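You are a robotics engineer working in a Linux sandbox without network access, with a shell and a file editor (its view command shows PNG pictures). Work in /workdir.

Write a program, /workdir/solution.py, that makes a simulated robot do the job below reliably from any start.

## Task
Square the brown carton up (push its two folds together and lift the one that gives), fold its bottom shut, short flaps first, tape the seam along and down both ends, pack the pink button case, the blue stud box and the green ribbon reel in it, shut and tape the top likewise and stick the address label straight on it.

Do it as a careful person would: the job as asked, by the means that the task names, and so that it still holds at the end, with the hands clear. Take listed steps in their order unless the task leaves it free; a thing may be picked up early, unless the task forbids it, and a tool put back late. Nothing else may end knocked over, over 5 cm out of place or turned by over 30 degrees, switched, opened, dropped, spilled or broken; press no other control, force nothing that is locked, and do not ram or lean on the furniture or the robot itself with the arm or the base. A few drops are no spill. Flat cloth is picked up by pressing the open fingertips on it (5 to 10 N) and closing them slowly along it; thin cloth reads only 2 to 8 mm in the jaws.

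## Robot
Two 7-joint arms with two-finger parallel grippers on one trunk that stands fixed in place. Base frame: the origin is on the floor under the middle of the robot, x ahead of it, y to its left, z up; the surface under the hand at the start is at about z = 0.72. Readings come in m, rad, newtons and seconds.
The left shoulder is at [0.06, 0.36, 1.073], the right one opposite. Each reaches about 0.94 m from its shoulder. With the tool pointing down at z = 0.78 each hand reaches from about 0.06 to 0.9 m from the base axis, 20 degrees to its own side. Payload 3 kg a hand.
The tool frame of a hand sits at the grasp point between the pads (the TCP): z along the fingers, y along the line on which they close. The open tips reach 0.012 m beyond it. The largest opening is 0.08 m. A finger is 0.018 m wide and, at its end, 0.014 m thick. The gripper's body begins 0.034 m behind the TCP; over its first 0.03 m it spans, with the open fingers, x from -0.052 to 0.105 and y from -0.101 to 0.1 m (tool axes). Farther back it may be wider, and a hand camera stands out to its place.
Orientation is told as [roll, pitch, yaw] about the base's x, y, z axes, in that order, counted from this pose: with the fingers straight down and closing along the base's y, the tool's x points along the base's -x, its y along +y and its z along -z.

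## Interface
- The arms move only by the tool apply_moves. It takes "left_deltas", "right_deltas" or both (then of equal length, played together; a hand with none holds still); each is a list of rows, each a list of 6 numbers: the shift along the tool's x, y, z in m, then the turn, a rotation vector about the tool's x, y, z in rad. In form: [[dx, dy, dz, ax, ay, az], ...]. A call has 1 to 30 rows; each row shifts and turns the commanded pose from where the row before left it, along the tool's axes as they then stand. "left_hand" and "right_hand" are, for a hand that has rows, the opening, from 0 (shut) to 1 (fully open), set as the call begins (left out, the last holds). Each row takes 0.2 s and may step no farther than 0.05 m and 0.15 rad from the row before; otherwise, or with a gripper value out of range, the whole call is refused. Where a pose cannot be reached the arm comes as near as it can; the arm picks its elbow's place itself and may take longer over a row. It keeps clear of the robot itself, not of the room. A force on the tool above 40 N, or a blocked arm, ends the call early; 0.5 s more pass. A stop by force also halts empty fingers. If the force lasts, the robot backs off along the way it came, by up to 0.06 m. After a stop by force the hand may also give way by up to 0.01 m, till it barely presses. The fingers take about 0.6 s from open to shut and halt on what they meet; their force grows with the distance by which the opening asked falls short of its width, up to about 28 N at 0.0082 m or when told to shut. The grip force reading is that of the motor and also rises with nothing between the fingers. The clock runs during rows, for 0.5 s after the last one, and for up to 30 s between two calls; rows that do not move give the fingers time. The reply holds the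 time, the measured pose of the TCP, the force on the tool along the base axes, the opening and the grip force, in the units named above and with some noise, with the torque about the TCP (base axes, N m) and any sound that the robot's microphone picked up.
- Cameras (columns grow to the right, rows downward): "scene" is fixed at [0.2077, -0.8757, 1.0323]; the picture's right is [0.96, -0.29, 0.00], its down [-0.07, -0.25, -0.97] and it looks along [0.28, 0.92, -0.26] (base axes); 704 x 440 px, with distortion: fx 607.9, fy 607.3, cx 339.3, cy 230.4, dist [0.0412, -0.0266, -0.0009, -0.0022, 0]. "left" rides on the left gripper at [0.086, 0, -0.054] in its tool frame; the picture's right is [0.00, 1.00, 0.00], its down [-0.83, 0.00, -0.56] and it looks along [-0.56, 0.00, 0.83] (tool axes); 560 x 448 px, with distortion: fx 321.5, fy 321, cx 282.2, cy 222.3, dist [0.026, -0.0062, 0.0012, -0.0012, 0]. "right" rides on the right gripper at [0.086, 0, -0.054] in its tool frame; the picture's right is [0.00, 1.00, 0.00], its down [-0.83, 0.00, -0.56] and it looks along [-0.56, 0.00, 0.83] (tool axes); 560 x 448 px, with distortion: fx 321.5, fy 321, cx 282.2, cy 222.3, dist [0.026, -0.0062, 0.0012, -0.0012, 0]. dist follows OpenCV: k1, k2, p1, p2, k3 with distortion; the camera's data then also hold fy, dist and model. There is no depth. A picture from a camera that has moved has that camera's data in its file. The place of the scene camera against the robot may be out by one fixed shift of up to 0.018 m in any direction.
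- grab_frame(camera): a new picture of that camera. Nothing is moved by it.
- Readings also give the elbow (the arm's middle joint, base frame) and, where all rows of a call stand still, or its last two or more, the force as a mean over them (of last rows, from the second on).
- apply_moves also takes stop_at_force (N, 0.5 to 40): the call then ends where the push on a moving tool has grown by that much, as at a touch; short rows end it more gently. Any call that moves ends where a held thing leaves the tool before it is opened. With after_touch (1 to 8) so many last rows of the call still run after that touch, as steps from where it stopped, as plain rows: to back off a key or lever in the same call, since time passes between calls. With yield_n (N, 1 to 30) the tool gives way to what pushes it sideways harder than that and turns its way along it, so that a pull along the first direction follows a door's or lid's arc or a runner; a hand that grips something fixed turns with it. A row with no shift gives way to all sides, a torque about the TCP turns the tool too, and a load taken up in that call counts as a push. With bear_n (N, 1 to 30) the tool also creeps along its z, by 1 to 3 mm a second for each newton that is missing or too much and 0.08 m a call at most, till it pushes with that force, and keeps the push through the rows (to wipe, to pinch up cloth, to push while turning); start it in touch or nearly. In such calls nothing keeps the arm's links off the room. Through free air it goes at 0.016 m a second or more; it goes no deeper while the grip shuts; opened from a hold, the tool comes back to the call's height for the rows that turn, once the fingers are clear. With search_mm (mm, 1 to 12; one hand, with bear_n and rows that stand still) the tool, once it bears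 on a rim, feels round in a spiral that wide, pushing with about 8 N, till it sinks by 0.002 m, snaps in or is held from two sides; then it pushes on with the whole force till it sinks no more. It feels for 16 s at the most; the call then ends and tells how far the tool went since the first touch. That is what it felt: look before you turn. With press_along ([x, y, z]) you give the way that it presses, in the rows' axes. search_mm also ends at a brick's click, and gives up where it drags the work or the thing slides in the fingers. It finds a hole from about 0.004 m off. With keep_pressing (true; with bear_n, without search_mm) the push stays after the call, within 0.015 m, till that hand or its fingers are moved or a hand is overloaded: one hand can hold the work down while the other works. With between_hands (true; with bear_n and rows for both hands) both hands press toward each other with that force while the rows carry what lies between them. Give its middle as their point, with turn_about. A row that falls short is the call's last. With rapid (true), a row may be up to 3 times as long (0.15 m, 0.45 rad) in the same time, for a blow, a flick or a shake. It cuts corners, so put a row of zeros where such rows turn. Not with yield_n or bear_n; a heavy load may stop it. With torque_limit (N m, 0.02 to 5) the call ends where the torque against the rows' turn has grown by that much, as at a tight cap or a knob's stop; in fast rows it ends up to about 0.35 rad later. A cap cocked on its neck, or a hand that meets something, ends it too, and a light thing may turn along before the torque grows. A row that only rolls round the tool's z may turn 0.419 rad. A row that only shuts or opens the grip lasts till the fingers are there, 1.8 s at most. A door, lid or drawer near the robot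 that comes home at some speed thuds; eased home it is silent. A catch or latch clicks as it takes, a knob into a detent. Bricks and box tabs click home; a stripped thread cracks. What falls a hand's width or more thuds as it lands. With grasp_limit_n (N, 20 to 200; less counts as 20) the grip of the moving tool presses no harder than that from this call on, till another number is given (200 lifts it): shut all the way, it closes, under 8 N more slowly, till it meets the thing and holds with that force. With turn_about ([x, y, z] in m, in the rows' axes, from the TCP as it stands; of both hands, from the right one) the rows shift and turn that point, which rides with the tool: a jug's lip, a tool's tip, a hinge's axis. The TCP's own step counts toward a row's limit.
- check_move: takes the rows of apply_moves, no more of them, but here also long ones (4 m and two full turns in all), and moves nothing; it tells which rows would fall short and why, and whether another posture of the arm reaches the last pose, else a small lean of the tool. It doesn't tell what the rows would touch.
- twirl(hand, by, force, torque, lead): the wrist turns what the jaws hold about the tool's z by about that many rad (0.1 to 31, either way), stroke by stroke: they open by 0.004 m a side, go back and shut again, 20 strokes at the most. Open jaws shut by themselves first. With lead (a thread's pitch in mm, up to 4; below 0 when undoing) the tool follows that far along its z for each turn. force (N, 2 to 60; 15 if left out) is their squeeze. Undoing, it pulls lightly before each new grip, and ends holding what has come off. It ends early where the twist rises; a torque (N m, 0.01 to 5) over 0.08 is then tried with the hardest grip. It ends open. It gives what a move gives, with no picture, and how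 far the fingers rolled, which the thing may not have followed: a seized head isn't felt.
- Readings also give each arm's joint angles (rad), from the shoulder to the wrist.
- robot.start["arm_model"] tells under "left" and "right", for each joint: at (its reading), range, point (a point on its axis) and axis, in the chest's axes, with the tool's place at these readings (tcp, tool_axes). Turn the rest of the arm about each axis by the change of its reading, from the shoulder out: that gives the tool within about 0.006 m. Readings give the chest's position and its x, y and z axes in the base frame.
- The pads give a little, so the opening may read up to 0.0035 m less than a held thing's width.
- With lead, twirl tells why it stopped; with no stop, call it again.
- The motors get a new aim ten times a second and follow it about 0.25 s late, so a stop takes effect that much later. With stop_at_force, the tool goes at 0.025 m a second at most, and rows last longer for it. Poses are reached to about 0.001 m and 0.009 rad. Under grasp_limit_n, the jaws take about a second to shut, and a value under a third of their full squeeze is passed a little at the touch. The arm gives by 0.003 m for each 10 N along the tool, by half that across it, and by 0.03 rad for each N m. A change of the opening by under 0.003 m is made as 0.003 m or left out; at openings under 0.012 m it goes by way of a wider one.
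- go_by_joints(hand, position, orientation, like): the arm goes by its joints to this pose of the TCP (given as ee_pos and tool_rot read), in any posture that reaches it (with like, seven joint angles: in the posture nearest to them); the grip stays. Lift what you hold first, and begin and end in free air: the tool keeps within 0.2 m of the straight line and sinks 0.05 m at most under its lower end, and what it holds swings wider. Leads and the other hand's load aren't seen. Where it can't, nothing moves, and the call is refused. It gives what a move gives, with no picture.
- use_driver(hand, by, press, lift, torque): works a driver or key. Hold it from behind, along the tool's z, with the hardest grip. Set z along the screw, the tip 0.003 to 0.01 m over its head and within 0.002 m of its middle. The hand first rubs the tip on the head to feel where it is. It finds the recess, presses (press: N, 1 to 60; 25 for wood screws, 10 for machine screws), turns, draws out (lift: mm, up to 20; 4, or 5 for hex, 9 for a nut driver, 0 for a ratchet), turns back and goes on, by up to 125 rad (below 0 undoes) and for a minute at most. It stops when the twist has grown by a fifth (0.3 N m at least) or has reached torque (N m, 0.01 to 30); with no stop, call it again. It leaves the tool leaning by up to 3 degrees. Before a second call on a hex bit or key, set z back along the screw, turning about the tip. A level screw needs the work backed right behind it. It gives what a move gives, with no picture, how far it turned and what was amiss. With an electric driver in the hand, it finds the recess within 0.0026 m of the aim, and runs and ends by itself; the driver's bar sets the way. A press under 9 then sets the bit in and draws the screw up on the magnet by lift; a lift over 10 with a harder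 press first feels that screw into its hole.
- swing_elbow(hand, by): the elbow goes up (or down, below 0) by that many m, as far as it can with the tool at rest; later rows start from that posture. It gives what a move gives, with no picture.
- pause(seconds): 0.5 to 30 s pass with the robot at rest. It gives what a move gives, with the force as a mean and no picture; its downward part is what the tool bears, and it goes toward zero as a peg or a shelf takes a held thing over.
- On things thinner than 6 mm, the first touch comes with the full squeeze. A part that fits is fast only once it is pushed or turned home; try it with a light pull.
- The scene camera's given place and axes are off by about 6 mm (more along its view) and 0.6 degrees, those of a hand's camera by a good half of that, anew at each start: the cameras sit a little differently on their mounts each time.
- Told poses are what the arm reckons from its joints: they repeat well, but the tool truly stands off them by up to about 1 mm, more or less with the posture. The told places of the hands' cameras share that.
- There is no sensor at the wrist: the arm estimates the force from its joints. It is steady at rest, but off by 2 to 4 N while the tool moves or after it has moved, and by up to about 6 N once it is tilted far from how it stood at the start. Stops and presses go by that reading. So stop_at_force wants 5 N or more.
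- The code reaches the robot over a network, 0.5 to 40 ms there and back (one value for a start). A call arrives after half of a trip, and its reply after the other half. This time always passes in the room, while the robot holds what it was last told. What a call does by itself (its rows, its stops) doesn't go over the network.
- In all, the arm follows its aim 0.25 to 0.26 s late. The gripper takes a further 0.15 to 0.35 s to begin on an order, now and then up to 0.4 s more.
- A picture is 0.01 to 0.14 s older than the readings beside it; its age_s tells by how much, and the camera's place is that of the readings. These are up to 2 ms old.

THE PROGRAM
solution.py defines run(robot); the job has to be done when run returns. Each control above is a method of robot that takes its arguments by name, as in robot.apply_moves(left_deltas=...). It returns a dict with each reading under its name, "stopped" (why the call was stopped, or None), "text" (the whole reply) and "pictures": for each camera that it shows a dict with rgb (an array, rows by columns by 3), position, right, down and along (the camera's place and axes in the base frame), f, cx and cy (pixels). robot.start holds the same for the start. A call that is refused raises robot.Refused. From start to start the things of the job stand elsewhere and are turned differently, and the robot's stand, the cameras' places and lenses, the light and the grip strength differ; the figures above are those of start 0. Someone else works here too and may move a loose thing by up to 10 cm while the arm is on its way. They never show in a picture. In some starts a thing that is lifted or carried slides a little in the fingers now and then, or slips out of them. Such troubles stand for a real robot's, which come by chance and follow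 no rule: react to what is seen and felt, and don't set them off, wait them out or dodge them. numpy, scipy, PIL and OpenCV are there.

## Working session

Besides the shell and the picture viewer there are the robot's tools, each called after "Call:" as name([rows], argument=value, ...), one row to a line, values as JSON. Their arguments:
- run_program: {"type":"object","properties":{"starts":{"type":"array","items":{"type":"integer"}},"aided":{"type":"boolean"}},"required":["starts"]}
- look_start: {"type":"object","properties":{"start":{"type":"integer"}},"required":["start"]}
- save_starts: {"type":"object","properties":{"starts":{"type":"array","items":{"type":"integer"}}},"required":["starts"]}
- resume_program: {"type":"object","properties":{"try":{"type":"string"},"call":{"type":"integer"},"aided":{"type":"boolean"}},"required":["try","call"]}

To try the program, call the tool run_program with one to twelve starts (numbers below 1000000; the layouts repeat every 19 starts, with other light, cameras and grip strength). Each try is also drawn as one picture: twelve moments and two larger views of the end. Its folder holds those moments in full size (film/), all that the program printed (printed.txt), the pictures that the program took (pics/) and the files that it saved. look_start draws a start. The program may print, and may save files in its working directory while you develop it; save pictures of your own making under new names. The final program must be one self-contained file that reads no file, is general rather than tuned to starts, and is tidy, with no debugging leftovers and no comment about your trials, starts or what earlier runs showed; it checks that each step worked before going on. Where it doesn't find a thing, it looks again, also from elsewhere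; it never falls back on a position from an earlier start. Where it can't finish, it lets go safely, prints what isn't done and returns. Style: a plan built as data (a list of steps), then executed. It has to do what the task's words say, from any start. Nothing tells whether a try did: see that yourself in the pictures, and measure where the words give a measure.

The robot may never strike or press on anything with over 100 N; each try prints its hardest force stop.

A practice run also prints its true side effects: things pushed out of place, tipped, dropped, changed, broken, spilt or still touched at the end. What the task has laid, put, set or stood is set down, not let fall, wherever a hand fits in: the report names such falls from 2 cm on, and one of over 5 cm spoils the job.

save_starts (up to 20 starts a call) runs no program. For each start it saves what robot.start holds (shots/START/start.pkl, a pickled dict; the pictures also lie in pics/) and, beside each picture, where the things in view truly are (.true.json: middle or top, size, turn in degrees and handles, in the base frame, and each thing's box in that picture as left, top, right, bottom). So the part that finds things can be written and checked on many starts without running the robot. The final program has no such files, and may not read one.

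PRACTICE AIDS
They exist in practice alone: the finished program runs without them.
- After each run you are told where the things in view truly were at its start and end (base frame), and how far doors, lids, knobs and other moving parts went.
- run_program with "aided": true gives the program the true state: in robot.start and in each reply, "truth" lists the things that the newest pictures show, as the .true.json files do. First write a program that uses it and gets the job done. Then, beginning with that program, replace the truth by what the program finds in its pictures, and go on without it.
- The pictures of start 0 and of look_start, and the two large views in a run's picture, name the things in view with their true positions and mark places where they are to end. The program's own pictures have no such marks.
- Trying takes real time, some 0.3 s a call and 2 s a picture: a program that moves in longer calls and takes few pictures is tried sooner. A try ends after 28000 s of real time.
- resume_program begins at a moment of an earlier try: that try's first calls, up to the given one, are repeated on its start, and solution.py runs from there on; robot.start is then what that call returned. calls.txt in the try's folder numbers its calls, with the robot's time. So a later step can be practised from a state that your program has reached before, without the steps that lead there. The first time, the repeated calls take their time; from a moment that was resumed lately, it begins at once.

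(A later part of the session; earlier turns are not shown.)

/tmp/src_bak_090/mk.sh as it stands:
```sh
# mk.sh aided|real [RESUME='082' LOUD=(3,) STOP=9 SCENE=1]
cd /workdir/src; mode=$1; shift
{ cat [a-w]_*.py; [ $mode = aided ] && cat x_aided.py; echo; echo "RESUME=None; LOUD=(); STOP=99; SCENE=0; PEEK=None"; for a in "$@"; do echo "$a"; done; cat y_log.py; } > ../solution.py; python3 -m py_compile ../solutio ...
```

```bash
cd /workdir/src; wc -l *.py; cat /tmp/sub.py; cat mk.sh
```

```text
   110 a_math.py
   174 b_arm.py
   368 c_rig.py
   235 d_see.py
    75 dry.py
   142 e_things.py
   363 f_motions.py
   150 g_layout.py
   189 h_eyes.py
   475 k_job.py
   146 off.py
    45 x_aided.py
   143 y_log.py
  2615 total
def sub(f, a, b, n=1):
    f = '/workdir/src/' + f; s = open(f).read(); assert s.count(a) == n, (f, a, s.count(a)); open(f, 'w').write(s.replace(a, b))
def between(f, a, b, new):
    f = '/workdir/src/' + f; s = open(f).read(); i = s.index(a); j = s.index(b, i + 1) if b else len(s); open(f, 'w').write(s[:i] + new + s[j:])
# mk.sh aided|real [RESUME='082' LOUD=(3,) STOP=9 SCENE=1]
cd /workdir/src; mode=$1; shift
{ cat [a-w]_*.py; cat x_aided.py; echo; echo "RESUME=None; LOUD=(); STOP=99; SCENE=0; PEEK=None"; for a in "$@"; do echo "$a"; done; cat y_log.py; } > ../solution.py; python3 -m py_compile ../solution.py
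```

```bash
cd /workdir/src; cat k_job.py | head -520
```

```text
# ---------------------------------------------------------------- the steps of the job

Sight = namedtuple("Sight", "obstacle boxes middle distance views")
Taken = namedtuple("Taken", "name tool gap")
WIDTHS = {"tape gun": HANDLE_WIDTH, "label": 0.0, **{name: 2 * half[1] for name, half in GOODS.items()}}
BOTH_SIDES = [{"left": (tilt, -left), "right": (tilt, right)}
              for tilt, left, right in ((28, 70, 70), (28, 50, 90), (28, 90, 50), (35, 60, 60), (35, 100, 100), (20, 90, 90))]
BOTH_ENDS = [{"left": (tilt, -left), "right": (tilt, right)} for tilt in (48, 40) for left, right in ((90, 70), (70, 50), (100, 90))]


def from_above(*hands):
    return [{hand: (tilt, -SIDE[hand] * heading)} for tilt in (12, 25) for heading in (0, 45, 90, -45, 135) for hand in hands]


SIGHTS = {
    "flat carton": Sight("carton", flat_boxes, lambda frame: carry(frame, (0, -0.07, 0)), 0.38, BOTH_SIDES),
    "squared carton": Sight("carton", tube_boxes, lambda frame: carry(frame, (0, 0, 0.09)), 0.36, BOTH_SIDES),
    "lying carton": Sight("carton", lambda frame: tube_boxes(frame, 0.085), lambda frame: carry(frame, (0, 0, 0.09)), 0.36, BOTH_SIDES),
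    "carton": Sight("carton", standing_boxes, lambda carton: carry(carton.frame, (0, 0, carton.rim)), 0.33, BOTH_SIDES),
    "tape gun": Sight("gun", gun_boxes, lambda frame: carry(frame, (-0.12, 0.04, 0)), 0.33, from_above("right")),
    "label": Sight("feeder", feeder_boxes, lambda frame: frame[:3, 3], 0.24, from_above("left")),
    **{name: Sight(name, functools.partial(goods_boxes, name), lambda frame: frame[:3, 3], 0.27, from_above(*HANDS)) for name in GOODS}}


def frame_of(state):
    return state.frame if isinstance(state, Standing) else state


def same_place(name, first, second):
    return second is not None and apart(frame_of(first), frame_of(second), 0 if name == REEL else 0.04) < 0.008


class Job:
    """What is known of the things, and the steps. A step looks first, checks its outcome and may be done again after trouble."""

    def __init__(self, robot):
        self.rig = Rig(robot)
        self.eyes = Eyes(self.rig)
        self.where, self.unsure, self.taken, self.packed = {}, set(), {}, {}
        self.views, self.attempt = [], 0
        self.places = self.swept = self.gun_rest = self.label_spin = self.label_place = None

    # knowing where things are

    def note(self, name, state):
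        self.where[name] = state
        self.rig.obstacles[SIGHTS[name].obstacle] = SIGHTS[name].boxes(state)

    def loose_goods(self):
        return [name for name in GOODS if name in self.rig.obstacles]

    def watch(self):
        """Notices those of the goods that the last views show to be gone from their places."""
        for name in self.loose_goods():
            if is_gone(name, self.views, self.where[name], self.rig.boxes((name, "table"))):
                self.unsure.add(name)

    def identify(self, guesses):
        """Looks which of the guesses, {name: state}, holds; from other sides and all over the table if none is made out."""
        name, guess = next(iter(guesses.items()))
        sight, self.views, state = SIGHTS[name], [], None
        self.note(name, guess)
        for attempt, factor in enumerate((1, 1.3, 1.15)):
            self.views += self.eyes.look(sight.middle(guess), sight.distance * factor, sight.views[attempt:])
            (_, state), name = max(((recognise(each, self.views, guesses[each]), each) for each in guesses), key=lambda pair: pair[0][0])
            if state is not None:
                break
        if state is None and name in SIGNS:
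            state = discover(name, self.eyes.sweep(6), self.eyes.table)
        require(state is not None, f"the {name} is not to be seen")
        self.note(name, state)
        self.watch()
        self.unsure.discard(name)
        return name

    def locate(self, name, expected=None):
        self.identify({name: self.where[name] if expected is None else expected})
        return self.where[name]

    def known(self, name):
        return self.locate(name) if name in self.unsure else self.where[name]

    # going to things, taking them and letting go

    def approach(self, name, motions):
        """Plays the first leg of a motion toward a thing and looks from there; if it is not as thought, begins anew."""
        trusted = False
        for _ in range(4):
            state = self.known(name)
            motion = self.rig.prepare(motions(state))
            self.rig.play(motion.legs[:1])
            if trusted or same_place(name, state, recognise(name, [*map(self.eyes.view, paths_of(motion.legs))], state)[1]):
                return motion._replace(legs=motion.legs[1:])
            self.rig.play([Leg(motion.legs[0].poses[::-1])])
            trusted = same_place(name, state, self.locate(name))
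        raise Trouble(f"the {name} doesn't stay in its place")

    def handle(self, name, legs):
        """Plays legs in which a thing may be taken or let go, and checks that it is between the fingers meanwhile."""
        rig = self.rig
        for leg in legs:
            hand = next(iter(leg.poses[-1]))
            opening = rig.gap(hand)
            rig.play([leg])
            if leg.gap:
                self.released(hand)
            elif name in WIDTHS and (leg.gap == 0 or hand in self.taken):
                require(-0.004 < rig.gap(hand) - WIDTHS[name] < 0.006, f"the {name} is not between the fingers")
                if hand not in self.taken:
                    self.taken[hand] = Taken(name, rig.aim[hand], opening)
                    rig.load[hand] = load_balls(name, np.linalg.inv(self.where[name]) @ rig.aim[hand])

    def act(self, name, motions):
        motion = self.approach(name, motions)
        self.handle(name, motion.legs)
        return motion

    def lift(self, name, motions):
        """Takes a thing off the table; gives the note of the motion that did it."""
        note = self.act(name, motions).note
        del self.rig.obstacles[SIGHTS[name].obstacle]
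        return note

    def set_down(self, name, motions):
        motion = self.rig.prepare(motions)
        self.handle(name, motion.legs)
        return motion.note

    def released(self, hand):
        self.taken.pop(hand, None)
        self.rig.load[hand] = NOTHING

    def recover(self):
        """After trouble: the hands leave the work, what they hold is put back, and no place is trusted any more."""
        rig = self.rig
        self.unsure = set(self.where)
        for hand, (name, _, _) in list(self.taken.items()):
            self.note(name, self.where[name])
            if rig.gap(hand) < WIDTHS[name] / 2:
                self.released(hand)
        rig.back_off(holding=self.taken)
        if self.taken and "carton" in self.where:
            tried("find the carton again", self.locate, "carton")
        for hand, (name, tool, gap) in list(self.taken.items()):
            rig.perform(put_back_motions(hand, tool, gap, SIGHTS[name].obstacle))
            self.released(hand)

    # making room

    def survey(self):
        for name, state in self.eyes.survey(30 * self.attempt).items():
            self.note(name, state)
        self.gun_rest = self.where["tape gun"]
        self.places, self.swept = Planner(self.rig).places(*(self.where[name] for name in ("flat carton", "tape gun", "label")))

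    def grip_room(self, name, frame):
        return taking_room(self.rig, name, frame)

    def later_room(self, name, frame):
        """The room for taking one of the goods when its turn has come."""
        others = {key: self.rig.obstacles[key] for key in self.loose_goods()[self.loose_goods().index(name) + 1:]}
        return Planner(self.rig).access(name, frame, self.places.work, others)

    def shifts(self, name, start, end, carried):
        """The ways to bring one of the goods to another place: carried just over what lies between, or slid."""
        way = surface_points(sweep_boxes(lambda frame: goods_boxes(name, frame), start, end, 15), 0.01)
        around = self.rig.boxes((name, "table"))
        needed = min(0.012, box_gap(surface_points(goods_boxes(name, start), 0.01), around) - 0.002)
        free = [lift for lift in (0, 0.025, 0.05, 0.1)[:None if carried else 1] if box_gap(way + (0, 0, lift, 0), around) > needed]
        if free and carried:
            yield from transfer_motions(name, start, end, max(free[0], 0.025))
        if 0 in free and abs(yaw_of(np.linalg.inv(start) @ end)) < 5:
            yield from slide_motions(name, start, end)

    def relocate(self, name, swept, room_at):
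        """Brings one of the goods to the nearest place outside the swept room where it can be taken; tells whether there was one."""
        start, carried = self.where[name], self.grip_room(name, self.where[name]) > 0.006
        crowd = [box for key in (*self.loose_goods(), "carton") if key != name for box in self.rig.obstacles[key]]
        spots = (spot for spot in Planner(self.rig).free_spots(name, start, swept, crowd) if any(self.shifts(name, start, spot, carried)))
        for spot in itertools.islice(spots, 60):
            if room_at(name, spot) > 0.011 and self.rig.choose(self.shifts(name, start, spot, carried), enough=SNUG)[0] > 0.006:
                self.act(name, lambda frame: self.shifts(name, frame, spot, carried))
                self.locate(name, spot)
                return True
        return False

    def loosen(self, name):
        """Slides one of the goods out from where a hand has no room to take it; tells whether it did."""
        return self.grip_room(name, self.known(name)) < 0.007 and self.relocate(name, np.zeros((1, 4)), self.grip_room)

    def make_room(self):
        """Moves those of the goods that are in the way or will be hard to get at, in an order in which that can be done."""
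        for _ in range(3 * len(GOODS)):
            frames = {name: self.known(name) for name in self.loose_goods()}
            awkward = [name for name, frame in frames.items()
                       if box_gap(self.swept, goods_boxes(name, frame)) < 0.01 or self.later_room(name, frame) < 0.008]
            if not any(self.relocate(name, self.swept, self.later_room) for name in awkward) and not any(map(self.loosen, awkward)):
                break

    def keep_room(self):
        if self.unsure.intersection(self.loose_goods()) and not self.taken:
            self.make_room()

    # the carton

    def reshape(self, before, after, expected, action):
        """Brings the carton from one form into the next, unless an earlier attempt has done so after all."""
        guesses = {before: self.where[before], after: expected}
        if not self.attempt or self.identify(guesses) == before:
            action()
            require(self.identify({after: expected, before: self.where[before]}) == after, "the carton is as it was")

    def drag(self):
        for _ in range(3):
            if apart(self.locate("flat carton"), self.places.flat) < 0.008:
                return
            self.act("flat carton", lambda frame: drag_motions(frame, self.places.flat))
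            self.note("flat carton", self.places.flat)

    def open_up(self):
        rig = self.rig
        if self.attempt:
            self.drag()
        legs = self.approach("flat carton", square_motions).legs
        flat, over = self.where["flat carton"], len(legs) - 1 - len(OVER_THE_TOP)
        rig.play(legs[:3])
        require((rig.force("left") - rig.force("right")) @ flat[:3, 1] > 5, "the fold has slipped from the fingers")
        rig.play(legs[3:over])
        relief = 0.0
        for angle, leg in zip(OVER_THE_TOP, legs[over:]):
            outward = flat[:3, :3] @ vec(0, -cos(angle), sin(angle))
            relief += np.clip(0.7 * (rig.give("right") @ outward - 0.0045), -0.002, 0.005)
            rig.play([leg._replace(poses=[{"right": shift(*relief * outward) @ leg.poses[0]["right"]}])])
        rig.wait(6)
        rig.play(legs[-1:])

    def square(self):
        self.reshape("flat carton", "squared carton", self.where["flat carton"] @ SQUARED, self.open_up)

    def stand(self):
        self.reshape("squared carton", "carton", Standing(self.places.work, BOTTOM_UP, 0, 0),
                     lambda: self.act("squared carton", lambda frame: stand_motions(frame, self.places.work)))

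    def push_to(self, goal):
        self.act("carton", lambda carton: push_motions(carton, goal))
        require(apart(self.locate("carton", self.where["carton"]._replace(frame=goal)).frame, goal) < 0.025, "the carton didn't go along")

    def fold(self, motions, **flaps):
        """Folds flaps at the work place, to which the carton is first brought back if it has strayed."""
        if apart(self.known("carton").frame, self.places.work) > 0.04:
            self.push_to(self.places.work)
        self.act("carton", motions)
        return self.locate("carton", self.where["carton"]._replace(**flaps))

    def tuck(self):
        require(np.min(self.fold(tuck_motions, short=90).short) > 60, "a short flap stands up")

    def close(self):
        require(np.min(self.fold(close_motions, long=50).long) > 35, "a long flap stands up")

    def spread(self):
        require(np.max(self.fold(spread_motions, long=SPREAD).long) < -35, "a long flap stands in the way")

    def turn_straight(self):
        self.push_to(turned(self.known("carton").frame, self.places.flip))

    def lay(self):
        self.reshape("carton", "lying carton", self.places.flip,
                     lambda: self.act("carton", lambda carton: lay_motions(carton.frame, self.places.flip)))

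    def set_upright(self):
        self.reshape("lying carton", "carton", Standing(self.places.work, UPRIGHT, 0, 0),
                     lambda: self.act("lying carton", lambda frame: raise_motions(frame, self.places.work)))

    # the tape

    def take_gun(self):
        self.known("carton")
        self.locate("tape gun")
        self.lift("tape gun", lambda frame: gun_motions(frame, 0))

    def gun_grip(self, carton):
        """Brings the gun to where the tape begins and sees how it then sits in the hand."""
        rig, sideways = self.rig, turn(X, 90)
        rig.perform(gun_look_motions(carton))
        view, tool = self.eyes.view("left"), rig.measured("right")
        frame = recognise("held gun", [view], tool @ np.linalg.inv(GUN_GRIP) @ sideways, radius=0.03)[1]
        require(frame is not None, "the tape gun doesn't sit right in the hand")
        return sideways @ np.linalg.inv(frame) @ tool

    def tack(self, carton, grip, station, depth):
        """Pushes the roller on an end wall, deeper each time, till the tape is heard to take."""
        self.rig.sounds.clear()
        for more in (0, 0.003, 0.006, 0.009, 0.012):
            if "rip" not in self.rig.sounds:
                self.rig.play(dab_legs(carton, grip, station, depth + more))

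    def touch_lid(self, carton, grip):
        """Lowers the roller onto the lid till the tape takes; gives the grip, corrected by how long the gun is felt to be."""
        rig = self.rig
        rig.sounds.clear()
        for _ in range(3):
            rig.play([Leg(roller_poses(carton, grip, CLIMB[-2:-1]), 0.004)])
            height = (np.linalg.inv(lid(carton)) @ rig.measured("right") @ np.linalg.inv(grip))[2, 3]
            grip = shift(ROLLER - height) @ grip
            if "rip" in rig.sounds:
                return grip
        raise Trouble("the roller doesn't lay tape on the lid")

    def begin_tape(self, carton):
        """Sticks the tape to the near end and draws it up onto the lid; gives the gun's grip."""
        rig, grip = self.rig, self.gun_grip(carton)
        *holding, low, high, climb, _, release = rig.prepare(tape_start_motions(carton, grip)).legs
        rig.play(holding)
        for leg, station in zip((low, high), TACK[-2:]):
            rig.play([leg])
            self.tack(carton, grip, station, 0.011)
        require(rig.gap("right") < HANDLE_WIDTH + 0.0018, "the tape gun has turned in the fingers")
        rig.play([climb])
        grip = self.touch_lid(carton, grip)
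        rig.play([Leg(roller_poses(carton, grip, CLIMB[-1:]), 0.004), release])
        return grip

    def roll_tape(self, carton, grip):
        """Rolls along the seam as it now lies, since the flaps may have shifted the carton as they were pressed shut."""
        rig = self.rig
        self.note("carton", carton)
        rig.play(rig.prepare(seam_look_motions(carton, grip), keep=("right",)).legs[:1])
        seen = recognise("carton", [self.eyes.view("left")], carton, radius=0.03)[1]
        self.note("carton", carton._replace(frame=(seen or carton).frame))
        rig.play([Leg(roller_poses(self.where["carton"], grip, ALONG), 0.004)])
        require(rig.sounds.count("rip") > 10, "the tape doesn't take all along the seam")

    def end_tape(self, carton, grip):
        rig = self.rig
        legs = rig.prepare(tape_end_motions(carton, grip), keep=("right",)).legs
        first, last = len(legs) - 4 - len(CUT), len(legs) - 3
        rig.play(legs[:first])
        self.tack(carton, grip, DESCEND[-1], 0.009)
        for leg in legs[first:last]:
            if rig.sounds[-1:] != ["snap"]:
                rig.play([leg])
        rig.play(legs[last:])
        require("snap" in rig.sounds, "the tape is not cut")

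    def tape(self):
        carton = self.where["carton"]._replace(short=90, long=90)
        grip = self.begin_tape(carton)
        self.roll_tape(carton, grip)
        self.end_tape(self.where["carton"], grip)

    def return_gun(self):
        if not self.taken:
            if apart(self.locate("tape gun"), self.gun_rest) < 0.025:
                return
            self.take_gun()
        self.set_down("tape gun", gun_motions(self.gun_rest, 0.05))
        require(apart(self.locate("tape gun", self.gun_rest), self.gun_rest) < 0.03, "the tape gun doesn't lie in its place")

    def check_tape(self):
        carton = self.locate("carton")
        shares = tape_shares(self.eyes.look(lid(carton)[:3, 3], 0.36, BOTH_ENDS), carton)
        require(min(shares) > 0.6, "the tape doesn't run along the seam and down both ends")

    # the goods and the label

    def seen_packed(self, name):
        carton = self.locate("carton")
        along = place_inside(name, self.views, carton)
        if along is not None:
            self.packed[name] = 1 if along > 0 else -1
            self.rig.obstacles.pop(name, None)
        return along is not None

    def pack(self, name):
        if self.attempt and self.seen_packed(name):
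            return
        carton = self.known("carton")
        self.loosen(name)
        hand, grip = self.lift(name, lambda frame: pick_motions(name, frame))
        ends = [end for end in (1, -1) if name == REEL or end not in self.packed.values()]
        self.set_down(name, pack_motions(name, carton, ends, hand, grip))
        require(self.seen_packed(name), f"the {name} is not in the carton")

    def peel(self):
        self.known("carton")
        self.locate("label")
        self.label_spin = self.act("label", peel_motions).note
        points = carry(self.where["label"], grid(0.005, (-0.02, 0.05), (-0.03, 0.03)))
        require(tint_shares([self.eyes.view("left")], paper, points).filled(0).mean() < 0.4, "the label is still on the feeder")

    def stick(self):
        self.label_place = self.set_down("label", stick_motions(self.where["carton"], self.label_spin))

    def find_label(self):
        self.locate("carton")
        label = recognise("stuck label", self.views, self.label_place, radius=0.06)[1]
        require(label is not None, "the label doesn't lie on the lid")
        return label

    def press(self):
        self.rig.perform(press_motions(self.find_label()))
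        askew = (yaw_of(self.find_label()) - yaw_of(self.where["carton"].frame) + 45) % 90 - 45
        require(abs(askew) < 8, f"the label is {abs(askew):.0f} degrees askew")

    def clear_hands(self):
        self.rig.park(*HANDS)


# ---------------------------------------------------------------- the plan and its execution

Step = namedtuple("Step", "title action arguments back", defaults=((), 0))
ATTEMPTS = 4


def sealing(side):
    return [Step(f"fold the short {side} flaps in", Job.tuck),
            Step(f"fold the long {side} flaps down", Job.close),
            Step("take the tape gun", Job.take_gun),
            Step(f"tape the {side}", Job.tape, back=1),
            Step("put the tape gun back", Job.return_gun),
            Step(f"check the {side} tape", Job.check_tape, back=3)]


PLAN = [
    Step("look the table over", Job.survey),
    Step("move the goods out of the way", Job.make_room),
    Step("slide the flat carton to where there is room", Job.drag),
    Step("square the carton up", Job.square),
    Step("stand it bottom up", Job.stand),
    *sealing("bottom"),
    Step("set the carton straight", Job.turn_straight),
    Step("lay it on its side", Job.lay),
    Step("stand it upright", Job.set_upright),
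    Step("spread the long top flaps", Job.spread),
    *(Step(f"pack the {name}", Job.pack, (name,)) for name in GOODS),
    *sealing("top"),
    Step("peel the label off", Job.peel),
    Step("lay the label on the carton", Job.stick, back=1),
    Step("press the label down", Job.press),
    Step("take the hands away", Job.clear_hands)]


def tried(title, action, *arguments):
    try:
        action(*arguments)
    except Trouble as trouble:
        print(f"Could not {title}: {trouble}")
        return False
    return True


def execute(job, plan):
    """Does the steps in their order. After trouble it takes up again as many steps back as the failed one says."""
    index, failures = 0, [0] * len(plan)
    while index < len(plan) and failures[index] < ATTEMPTS:
        step, job.attempt = plan[index], failures[index]
        if tried(step.title, step.action, job, *step.arguments):
            index += 1
            tried("keep the goods out of the way", job.keep_room) or tried("let go", job.recover)
        else:
            failures[index] += 1
            tried("let go", job.recover)
            index -= step.back if failures[index] < ATTEMPTS else 0
    if index < len(plan):
        tried("take the hands away", job.clear_hands)
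        print("Not done:", "; ".join(step.title for step in plan[index:-1]))
    else:
        print("The carton is packed, taped and labelled.")


def run(robot):
    execute(Job(robot), PLAN)
```

```bash
cd /workdir/src; cat c_rig.py
```

```text
# ---------------------------------------------------------------- obstacles and motion

class Trouble(Exception):
    """A step did not go as it should."""


class OutOfReach(Trouble):
    """An arm did not get to where it should, though it struck nothing."""


def require(condition, complaint, kind=Trouble):
    if not condition:
        raise kind(complaint)


Box = namedtuple("Box", "frame half")
Leg = namedtuple("Leg", "poses step gap hold", defaults=(0.02, None, 0))
Motion = namedtuple("Motion", "legs work note onward", defaults=((), None, {}))
STAND = [Box(shift(-0.1, 0, 0.54), vec(0.27, 0.6, 0.2)), Box(shift(-0.167, 0, 1.2), vec(0.05, 0.05, 0.5)),
         Box(shift(-0.09, 0, 1.55), vec(0.12, 0.06, 0.12))]
CREEP, GENTLE = 0.0018, 0.006
ROOMY, AWKWARD, SNUG = 0.04, 0.0155, 0.012
Effort = namedtuple("Effort", "samples gap")
EFFORTS = [Effort(0, 0.028), Effort(40, 0.028), Effort(250, 0.028), Effort(250, 0.02), Effort(600, 0.013)]
ARMS_APART = 0.005
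ELBOW_LEVER = 0.3
JOINT_WEIGHTS = vec(1, 1, 0.8, 0.8, 0.5, 0.4, 0.2)
REST = vec(-0.2, -0.6, 0, 2.45, 0, 1.29, -0.2)
ASIDE = vec(-0.9, -0.6, 0, 2.45, 0, 1.29, -0.2)


def box_gap(balls, boxes):
    """Least distance of each set of balls from the boxes."""
    gap = np.full(balls.shape[:-2], 1.0)
    flat = balls.reshape(-1, 4)
    for frame, half in boxes if len(flat) else ():
        beyond = np.abs((flat[:, :3] - frame[:3, 3]) @ frame[:3, :3]).T - half[:, None]
        outside = np.maximum(beyond, 0)
        distance = np.sqrt((outside * outside).sum(0)) + np.minimum(beyond.max(0), 0) - flat[:, 3]
        gap = np.minimum(gap, distance.reshape(balls.shape[:-1]).min(-1))
    return gap


def paths_of(legs):
    """Each hand's poses through the legs; a hand that a pose doesn't name stays where it is."""
    poses = [each for leg in legs for each in leg.poses]
    now = {hand: next(each[hand] for each in poses if hand in each) for hand in HANDS if any(hand in each for each in poses)}
    paths = {hand: [] for hand in now}
    for each in poses:
        now.update(each)
        for hand in now:
            paths[hand].append(now[hand])
    return paths


def with_lead_in(motion, keep):
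    """Where a first pose is too near the shoulder to be taken by the joints, the motion begins farther out."""
    first = {hand: path[0] for hand, path in paths_of(motion.legs).items()}
    entry = dict(first)
    for hand, target in first.items():
        outward = (target @ shift(z=-FLANGE_TO_TCP))[:2, 3] - shoulder(hand)[:2]
        for distance in () if hand in keep else (0, 0.025, 0.05, 0.075):
            entry[hand] = shift(*outward * distance / np.linalg.norm(outward)) @ target
            if len(postures(hand, entry[hand])) >= 30:
                break
        else:
            entry[hand] = target
    return motion._replace(legs=[motion.legs[0]._replace(poses=[entry, first] + motion.legs[0].poses)] + motion.legs[1:])


def merit(first, second, between=1.0):
    return min(first[0], second[0], between, ROOMY) + first[1] + second[1]


def alike(first, second):
    return all(np.abs(first[hand] - second[hand]).max() < 0.3 for hand in first)


class Rig:
    """The robot, with what is known of the room around it."""

    def __init__(self, robot):
        self.robot = robot
        self.reading = dict(robot.start)
        self.aim = {hand: self.measured(hand) for hand in HANDS}
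        self.load = {hand: NOTHING for hand in HANDS}
        self.obstacles = {"stand": STAND}
        self.sounds = []
        self.random = np.random.default_rng(0)

    def call(self, control, **arguments):
        try:
            reply = getattr(self.robot, control)(**arguments)
        except self.robot.Refused as refusal:
            raise Trouble(f"the robot refused {control}: {refusal}") from refusal
        self.reading.update(reply)
        self.sounds += [sound.strip() for sound in str(reply.get("heard", "")).split(",") if sound]
        return reply

    def measured(self, hand):
        axes = Rotation.from_euler("xyz", self.reading[hand + "_tool_rot"]).as_matrix()
        return pose(self.reading[hand + "_ee_pos"], axes) @ DOWN

    def joints(self, hand):
        return vec(*self.reading[hand + "_joint angles"])

    def force(self, hand):
        return vec(*self.reading[hand + "_wrist_force"])

    def give(self, hand):
        """How far a hand is pushed off its aim."""
        return (self.measured(hand) - self.aim[hand])[:3, 3]

    def gap(self, hand):
        return self.reading[hand + "_finger_gap"]

    def wait(self, seconds):
        self.call("pause", seconds=seconds)

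    def move(self, paths, gap=None, step=0.035, bumps=2):
        """Plays tool paths, {hand: [pose, ...]}. Where a slow one is stopped at a touch, it creeps on from there."""
        steps = subdivide(self.aim, paths, step, min(0.12, 0.03 + 5 * step))
        for first in range(0, max(map(len, steps.values())), 30):
            parts, arguments = {hand: poses[first:first + 30] for hand, poses in steps.items()}, {}
            for hand, part in parts.items():
                arguments[hand + "_deltas"] = [difference(a, b).tolist() for a, b in zip([self.aim[hand]] + part, part)]
                if gap is not None:
                    arguments[hand + "_hand"] = gap / FULL_GAP
            reply = self.call("apply_moves", **arguments)
            if reply["stopped"] or "out of reach" in reply["text"]:
                self.aim = {hand: self.measured(hand) for hand in HANDS}
                require(reply["stopped"], "a pose was out of reach", OutOfReach)
                require(bumps and step <= GENTLE and "force" in reply["stopped"], reply["stopped"])
                row = first + np.argmin(sum(vec(*(apart(self.aim[hand], each) for each in part)) for hand, part in parts.items()))
                self.move({hand: poses[row:row + 3] for hand, poses in steps.items()}, gap, CREEP, 0)
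                self.move({hand: poses[row + 3:] or poses[-1:] for hand, poses in steps.items()}, gap, step, bumps - 1)
                return
            self.aim.update({hand: part[-1] for hand, part in parts.items()})

    def boxes(self, without=()):
        return [box for name, boxes in self.obstacles.items() if name not in without for box in boxes]

    def balls(self, hand, joints=None, gap=None):
        fingers = finger_balls(self.gap(hand) if gap is None else gap)
        return arm_balls(hand, self.joints(hand) if joints is None else joints, np.vstack([fingers, self.load[hand]]))

    def tool_gap(self, balls, work=()):
        """Distance of a hand's balls from the room. At work, the hand may touch the work and its fingers the table."""
        body = len(HAND_BALLS)
        return np.minimum(box_gap(balls[..., :body, :], self.boxes(work)),
                          box_gap(balls[..., body:, :], self.boxes((*work, "table") if work else ())))

    def widest(self, hand, motion):
        gaps = [leg.gap for leg in motion.legs if leg.gap is not None and hand in leg.poses[-1]]
        return max(gaps, default=self.gap(hand))

    def hand_balls(self, motion):
        """The balls of each hand alone along a motion."""
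        for hand, path in paths_of(motion.legs).items():
            poses = np.array(subdivide({hand: path[0]}, {hand: path + motion.onward.get(hand, [])}, 0.02, 0.15)[hand])
            balls = np.vstack([HAND_BALLS, finger_balls(self.widest(hand, motion)), self.load[hand]])
            yield placed_balls(poses[:, :3, 3], poses[:, :3, :3], balls)

    def hand_gap(self, motion):
        """Distance of the hands alone from the room: a quick test before the arms are planned."""
        return min(self.tool_gap(balls, motion.work).min() for balls in self.hand_balls(motion))

    def sweeps(self, hand, first, steps, gap, work):
        """Follows a path from each first posture; gives (clearance, ease, posture, balls on the way), the best first."""
        found = []
        for joints in follow(hand, first, steps):
            balls = self.balls(hand, joints, gap)
            if not found:
                hand_room = min(self.tool_gap(balls[:, ARM_BALLS:], work).min(),
                                box_gap(balls[:, WRIST_BALLS:ARM_BALLS], self.boxes(work)).min())
            room = min(hand_room, box_gap(balls[:, BASE_BALLS:WRIST_BALLS], self.boxes()).min(), own_gap(balls).min())
            room = min(room, fold_gap(balls).min(), ELBOW_LEVER * (JOINT_HIGH[3] - joints[:, 3].max()) - 0.004)
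            margin, swing = joint_margin(joints).min(), np.abs(np.diff(joints, axis=0)).max()
            room = min(room, AWKWARD) if margin < 0.06 or swing > 0.7 else room
            ease = (0.03 * min(margin, 0.4) + 0.1 * min(margin, 0.1) - 0.02 * max(swing - 0.4, 0)
                    - 0.001 * np.abs(joints[0] - self.joints(hand)).sum())
            found.append((room, ease, joints[0], balls))
        return sorted(found, key=lambda sweep: -min(sweep[0], ROOMY) - sweep[1])

    def rate(self, motion, keep=(), shunned=()):
        """The clearance that a motion leaves, and the best postures to begin it in; a hand without a part goes to rest.

        The hands in keep stay in the postures that they have; postures like the shunned ones are not chosen.
        """
        paths = paths_of(motion.legs)
        starts = {hand: self.aim[hand] if hand in keep else path[0] for hand, path in paths.items()}
        steps = subdivide(starts, paths, 0.03, 0.14)
        sweeps = []
        for hand, path in paths.items():
            first = self.joints(hand)[None] if hand in keep else postures(hand, starts[hand])
            onward = subdivide({hand: path[-1]}, {hand: motion.onward.get(hand, path[-1:])}, 0.03, 0.14)[hand]
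            first = first[::max(1, len(first) // 16)]
            sweeps.append(self.sweeps(hand, first, steps[hand] + onward, self.widest(hand, motion), motion.work) if len(first) else [])
            if not sweeps[-1]:
                return -1.0, None
        together = len(steps[hand]) + 1
        hands = (*paths, OTHER[hand])[:2]
        if len(paths) == 1:
            rests = [self.joints(hands[1])] if hands[1] in keep else [REST, ASIDE]
            sweeps.append([(1.0, -0.002 * rank, rest, self.balls(hands[1], rest)) for rank, rest in enumerate(rests)])
        best = (-9, None, None)
        for a, b in sorted(itertools.product(*sweeps), key=lambda pair: -merit(*pair)):
            if merit(a, b) <= best[0]:
                break
            between = ball_gap(a[3][:together], b[3][:together]).min() - ARMS_APART
            goals = {hand: sweep[2] for hand, sweep in zip(hands, (a, b)) if hand not in keep}
            if merit(a, b, between) > best[0] and not any(alike(goals, each) for each in shunned):
                best = (merit(a, b, between), min(a[0], b[0], between), goals)
        return best[1:]

    def choose(self, motions, keep=(), shunned=(), enough=ROOMY / 2, bearable=-1.0):
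        """The first motion that leaves enough room, else the roomiest: (clearance, postures, motion).

        After ten motions it makes do with the best so far, if that one's room is bearable.
        """
        motions = list(motions)
        quick = [min(self.hand_gap(motion), enough) for motion in motions]
        best = (-1.0, None, None)
        for rank, index in enumerate(np.argsort(-np.round(quick, 3), kind="stable")):
            if best[0] >= quick[index] - 0.002 or rank >= 10 and best[0] >= bearable:
                break
            motion = with_lead_in(motions[index], keep)
            room, goals = self.rate(motion, keep, shunned)
            if room > best[0]:
                best = (room, goals, motion)
        return best

    def clearance(self, hand, joints, others):
        balls = self.balls(hand, joints)
        return np.minimum.reduce([box_gap(balls[:, BASE_BALLS:], self.boxes()), own_gap(balls), ball_gap(balls, others)])

    def route(self, hand, goal, standing, effort):
        """Joint angles to pass on a clear way to one arm's goal, or None: two random trees are grown till they meet."""
        start, others = standing[hand], self.balls(OTHER[hand], standing[OTHER[hand]])[0]
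        ends = np.array([start, goal])
        end_room = self.clearance(hand, ends, others)

        def advance(first, last):
            """The farthest clear point on a straight leg; near a tight end the way may be as tight as that end."""
            leg = np.linspace(first, last, int(np.abs(last - first).max() / 0.04) + 2)
            away = np.abs(leg[:, None] - ends).max(-1)
            needed = np.minimum(effort.gap, (end_room - 0.002 + 0.04 * away).min(1))
            blocked = np.flatnonzero(self.clearance(hand, leg, others) < needed)
            return leg[max(blocked[0] - 2, 0)] if len(blocked) else last

        def reaches(first, last):
            return advance(first, last) is last

        def grow(tree, target):
            branch = min(tree, key=lambda nodes: np.linalg.norm((nodes[-1] - target) * JOINT_WEIGHTS))
            tree.append(branch + [advance(branch[-1], target)])
            return tree[-1]

        if reaches(start, goal):
            return [goal]
        trees = [[start]], [[goal]]
        for attempt in range(effort.samples):
            around = (start, goal, REST, (start + goal) / 2)[self.random.integers(4)]
            sample = around + self.random.normal(size=7) * self.random.uniform(0.15, 0.8)
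            own = grow(trees[attempt % 2], np.clip(sample, JOINT_LOW + 0.25, JOINT_HIGH - 0.25))
            other = grow(trees[1 - attempt % 2], own[-1])
            if other[-1] is own[-1]:
                way = own + other[-2::-1] if attempt % 2 == 0 else other + own[-2::-1]
                short = [0]
                while short[-1] < len(way) - 1:
                    short.append(next((k for k in range(len(way) - 1, short[-1] + 1, -1) if reaches(way[short[-1]], way[k])),
                                      short[-1] + 1))
                return [way[k] for k in short[1:]]
        return None

    def travel(self, hand, route):
        """Goes by the joints, in legs short enough to stay on the checked way; by rows where a leg is refused."""
        for end in route:
            legs = np.linspace(self.joints(hand), end, math.ceil(np.abs(end - self.joints(hand)).max()) + 1)[1:]
            for joints in np.clip(legs, JOINT_LOW + 0.2, JOINT_HIGH - 0.2):
                target = tool_pose(hand, joints)
                try:
                    reply = self.call("go_by_joints", hand=hand, position=target[:3, 3].tolist(), like=joints.tolist(),
                                      orientation=Rotation.from_matrix((target @ DOWN)[:3, :3]).as_euler("xyz").tolist())
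                except Trouble:
                    self.move({hand: [tool_pose(hand, between) for between in np.linspace(self.joints(hand), joints, 10)[1:]]})
                    continue
                if reply["stopped"]:
                    self.aim = {each: self.measured(each) for each in HANDS}
                    raise Trouble(reply["stopped"])
                self.aim[hand] = target

    def routes(self, order, effort):
        """A route for each (hand, goal) in the order, or None. No arm goes nearer to the other one than it has to be in the end."""
        def apart_at(joints):
            return ball_gap(*(self.balls(hand, joints[hand]) for hand in HANDS))[0]

        standing, routes = {hand: self.joints(hand) for hand in HANDS}, []
        needed = min(effort.gap, apart_at(standing | dict(order)))
        for hand, goal in order:
            if apart_at(standing | {hand: goal}) < needed:
                return None
            ways = list(itertools.takewhile(bool, (self.route(hand, goal, standing, effort) for _ in range(3 if effort.samples else 1))))
            if not ways:
                return None
            routes.append((hand, min(ways, key=lambda way: np.abs(np.diff([standing[hand], *way], axis=0) * JOINT_WEIGHTS).sum())))
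            standing[hand] = goal
        return routes

    def take_postures(self, goals):
        """Brings the arms to joint goals one after the other, in an order for which there is a way, a straight one if possible."""
        goals = {hand: goal for hand, goal in goals.items()
                 if np.abs(self.joints(hand) - goal).max() > (0.2 if goal is REST or goal is ASIDE else 0)}
        if not goals:
            return
        orders = [list(goals.items()), list(goals.items())[::-1]][:len(goals)]
        orders += [[(hand, ASIDE)] + order for order in orders for hand, _ in order[1:]]
        routes = next(filter(None, (self.routes(order, effort) for effort in EFFORTS for order in orders)), None)
        require(routes, "the arms find no way to their places", OutOfReach)
        for hand, route in routes:
            self.travel(hand, route)

    def park(self, *hands):
        self.take_postures({hand: REST for hand in hands})

    def prepare(self, motions, keep=(), least=0.0):
        """Chooses among motions and brings the hands to the first poses of the chosen one; if they don't get there, chooses anew."""
        motions, shunned = list(motions), []
        for _ in range(4):
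            room, goals, motion = self.choose(motions, keep, shunned, bearable=SNUG)
            require(room >= least, "there is no room for the hands")
            shunned.append(goals)
            with contextlib.suppress(OutOfReach):
                for _ in range(3):
                    self.take_postures(goals)
                    goals = {hand: joints for hand, joints in goals.items() if np.abs(self.joints(hand) - joints).max() > 0.2}
                    if not goals or self.rate(motion, HANDS)[0] > min(room, ROOMY / 2) - 0.005:
                        return motion
        raise Trouble("the arms don't get into the postures that they need")

    def play(self, legs):
        for leg in legs:
            self.move(paths_of([leg]), leg.gap, leg.step)
            if leg.hold:
                self.wait(leg.hold)

    def perform(self, motions, least=0.0):
        motion = self.prepare(motions, least=least)
        self.play(motion.legs)
        return motion

    def back_off(self, holding):
        """The hands leave whatever they touch: one that holds something goes up, an empty one first opens and draws back."""
        self.aim, paths = {hand: self.measured(hand) for hand in HANDS}, {}
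        for hand in HANDS:
            if hand in holding:
                paths[hand] = [self.aim[hand], raised(self.aim[hand], 0.1)]
            elif box_gap(self.balls(hand)[:, ARM_BALLS:], self.boxes())[0] < ROOMY:
                self.move({hand: [self.aim[hand]]}, min(self.gap(hand) + 0.014, FULL_GAP))
                paths[hand] = [self.aim[hand] @ shift(z=-0.03), raised(self.aim[hand] @ shift(z=-0.03), 0.08)]
        if paths:
            with contextlib.suppress(OutOfReach):
                self.move(paths, step=0.01)

    def picture(self, camera):
        return self.call("grab_frame", camera=camera)["pictures"][camera]
```

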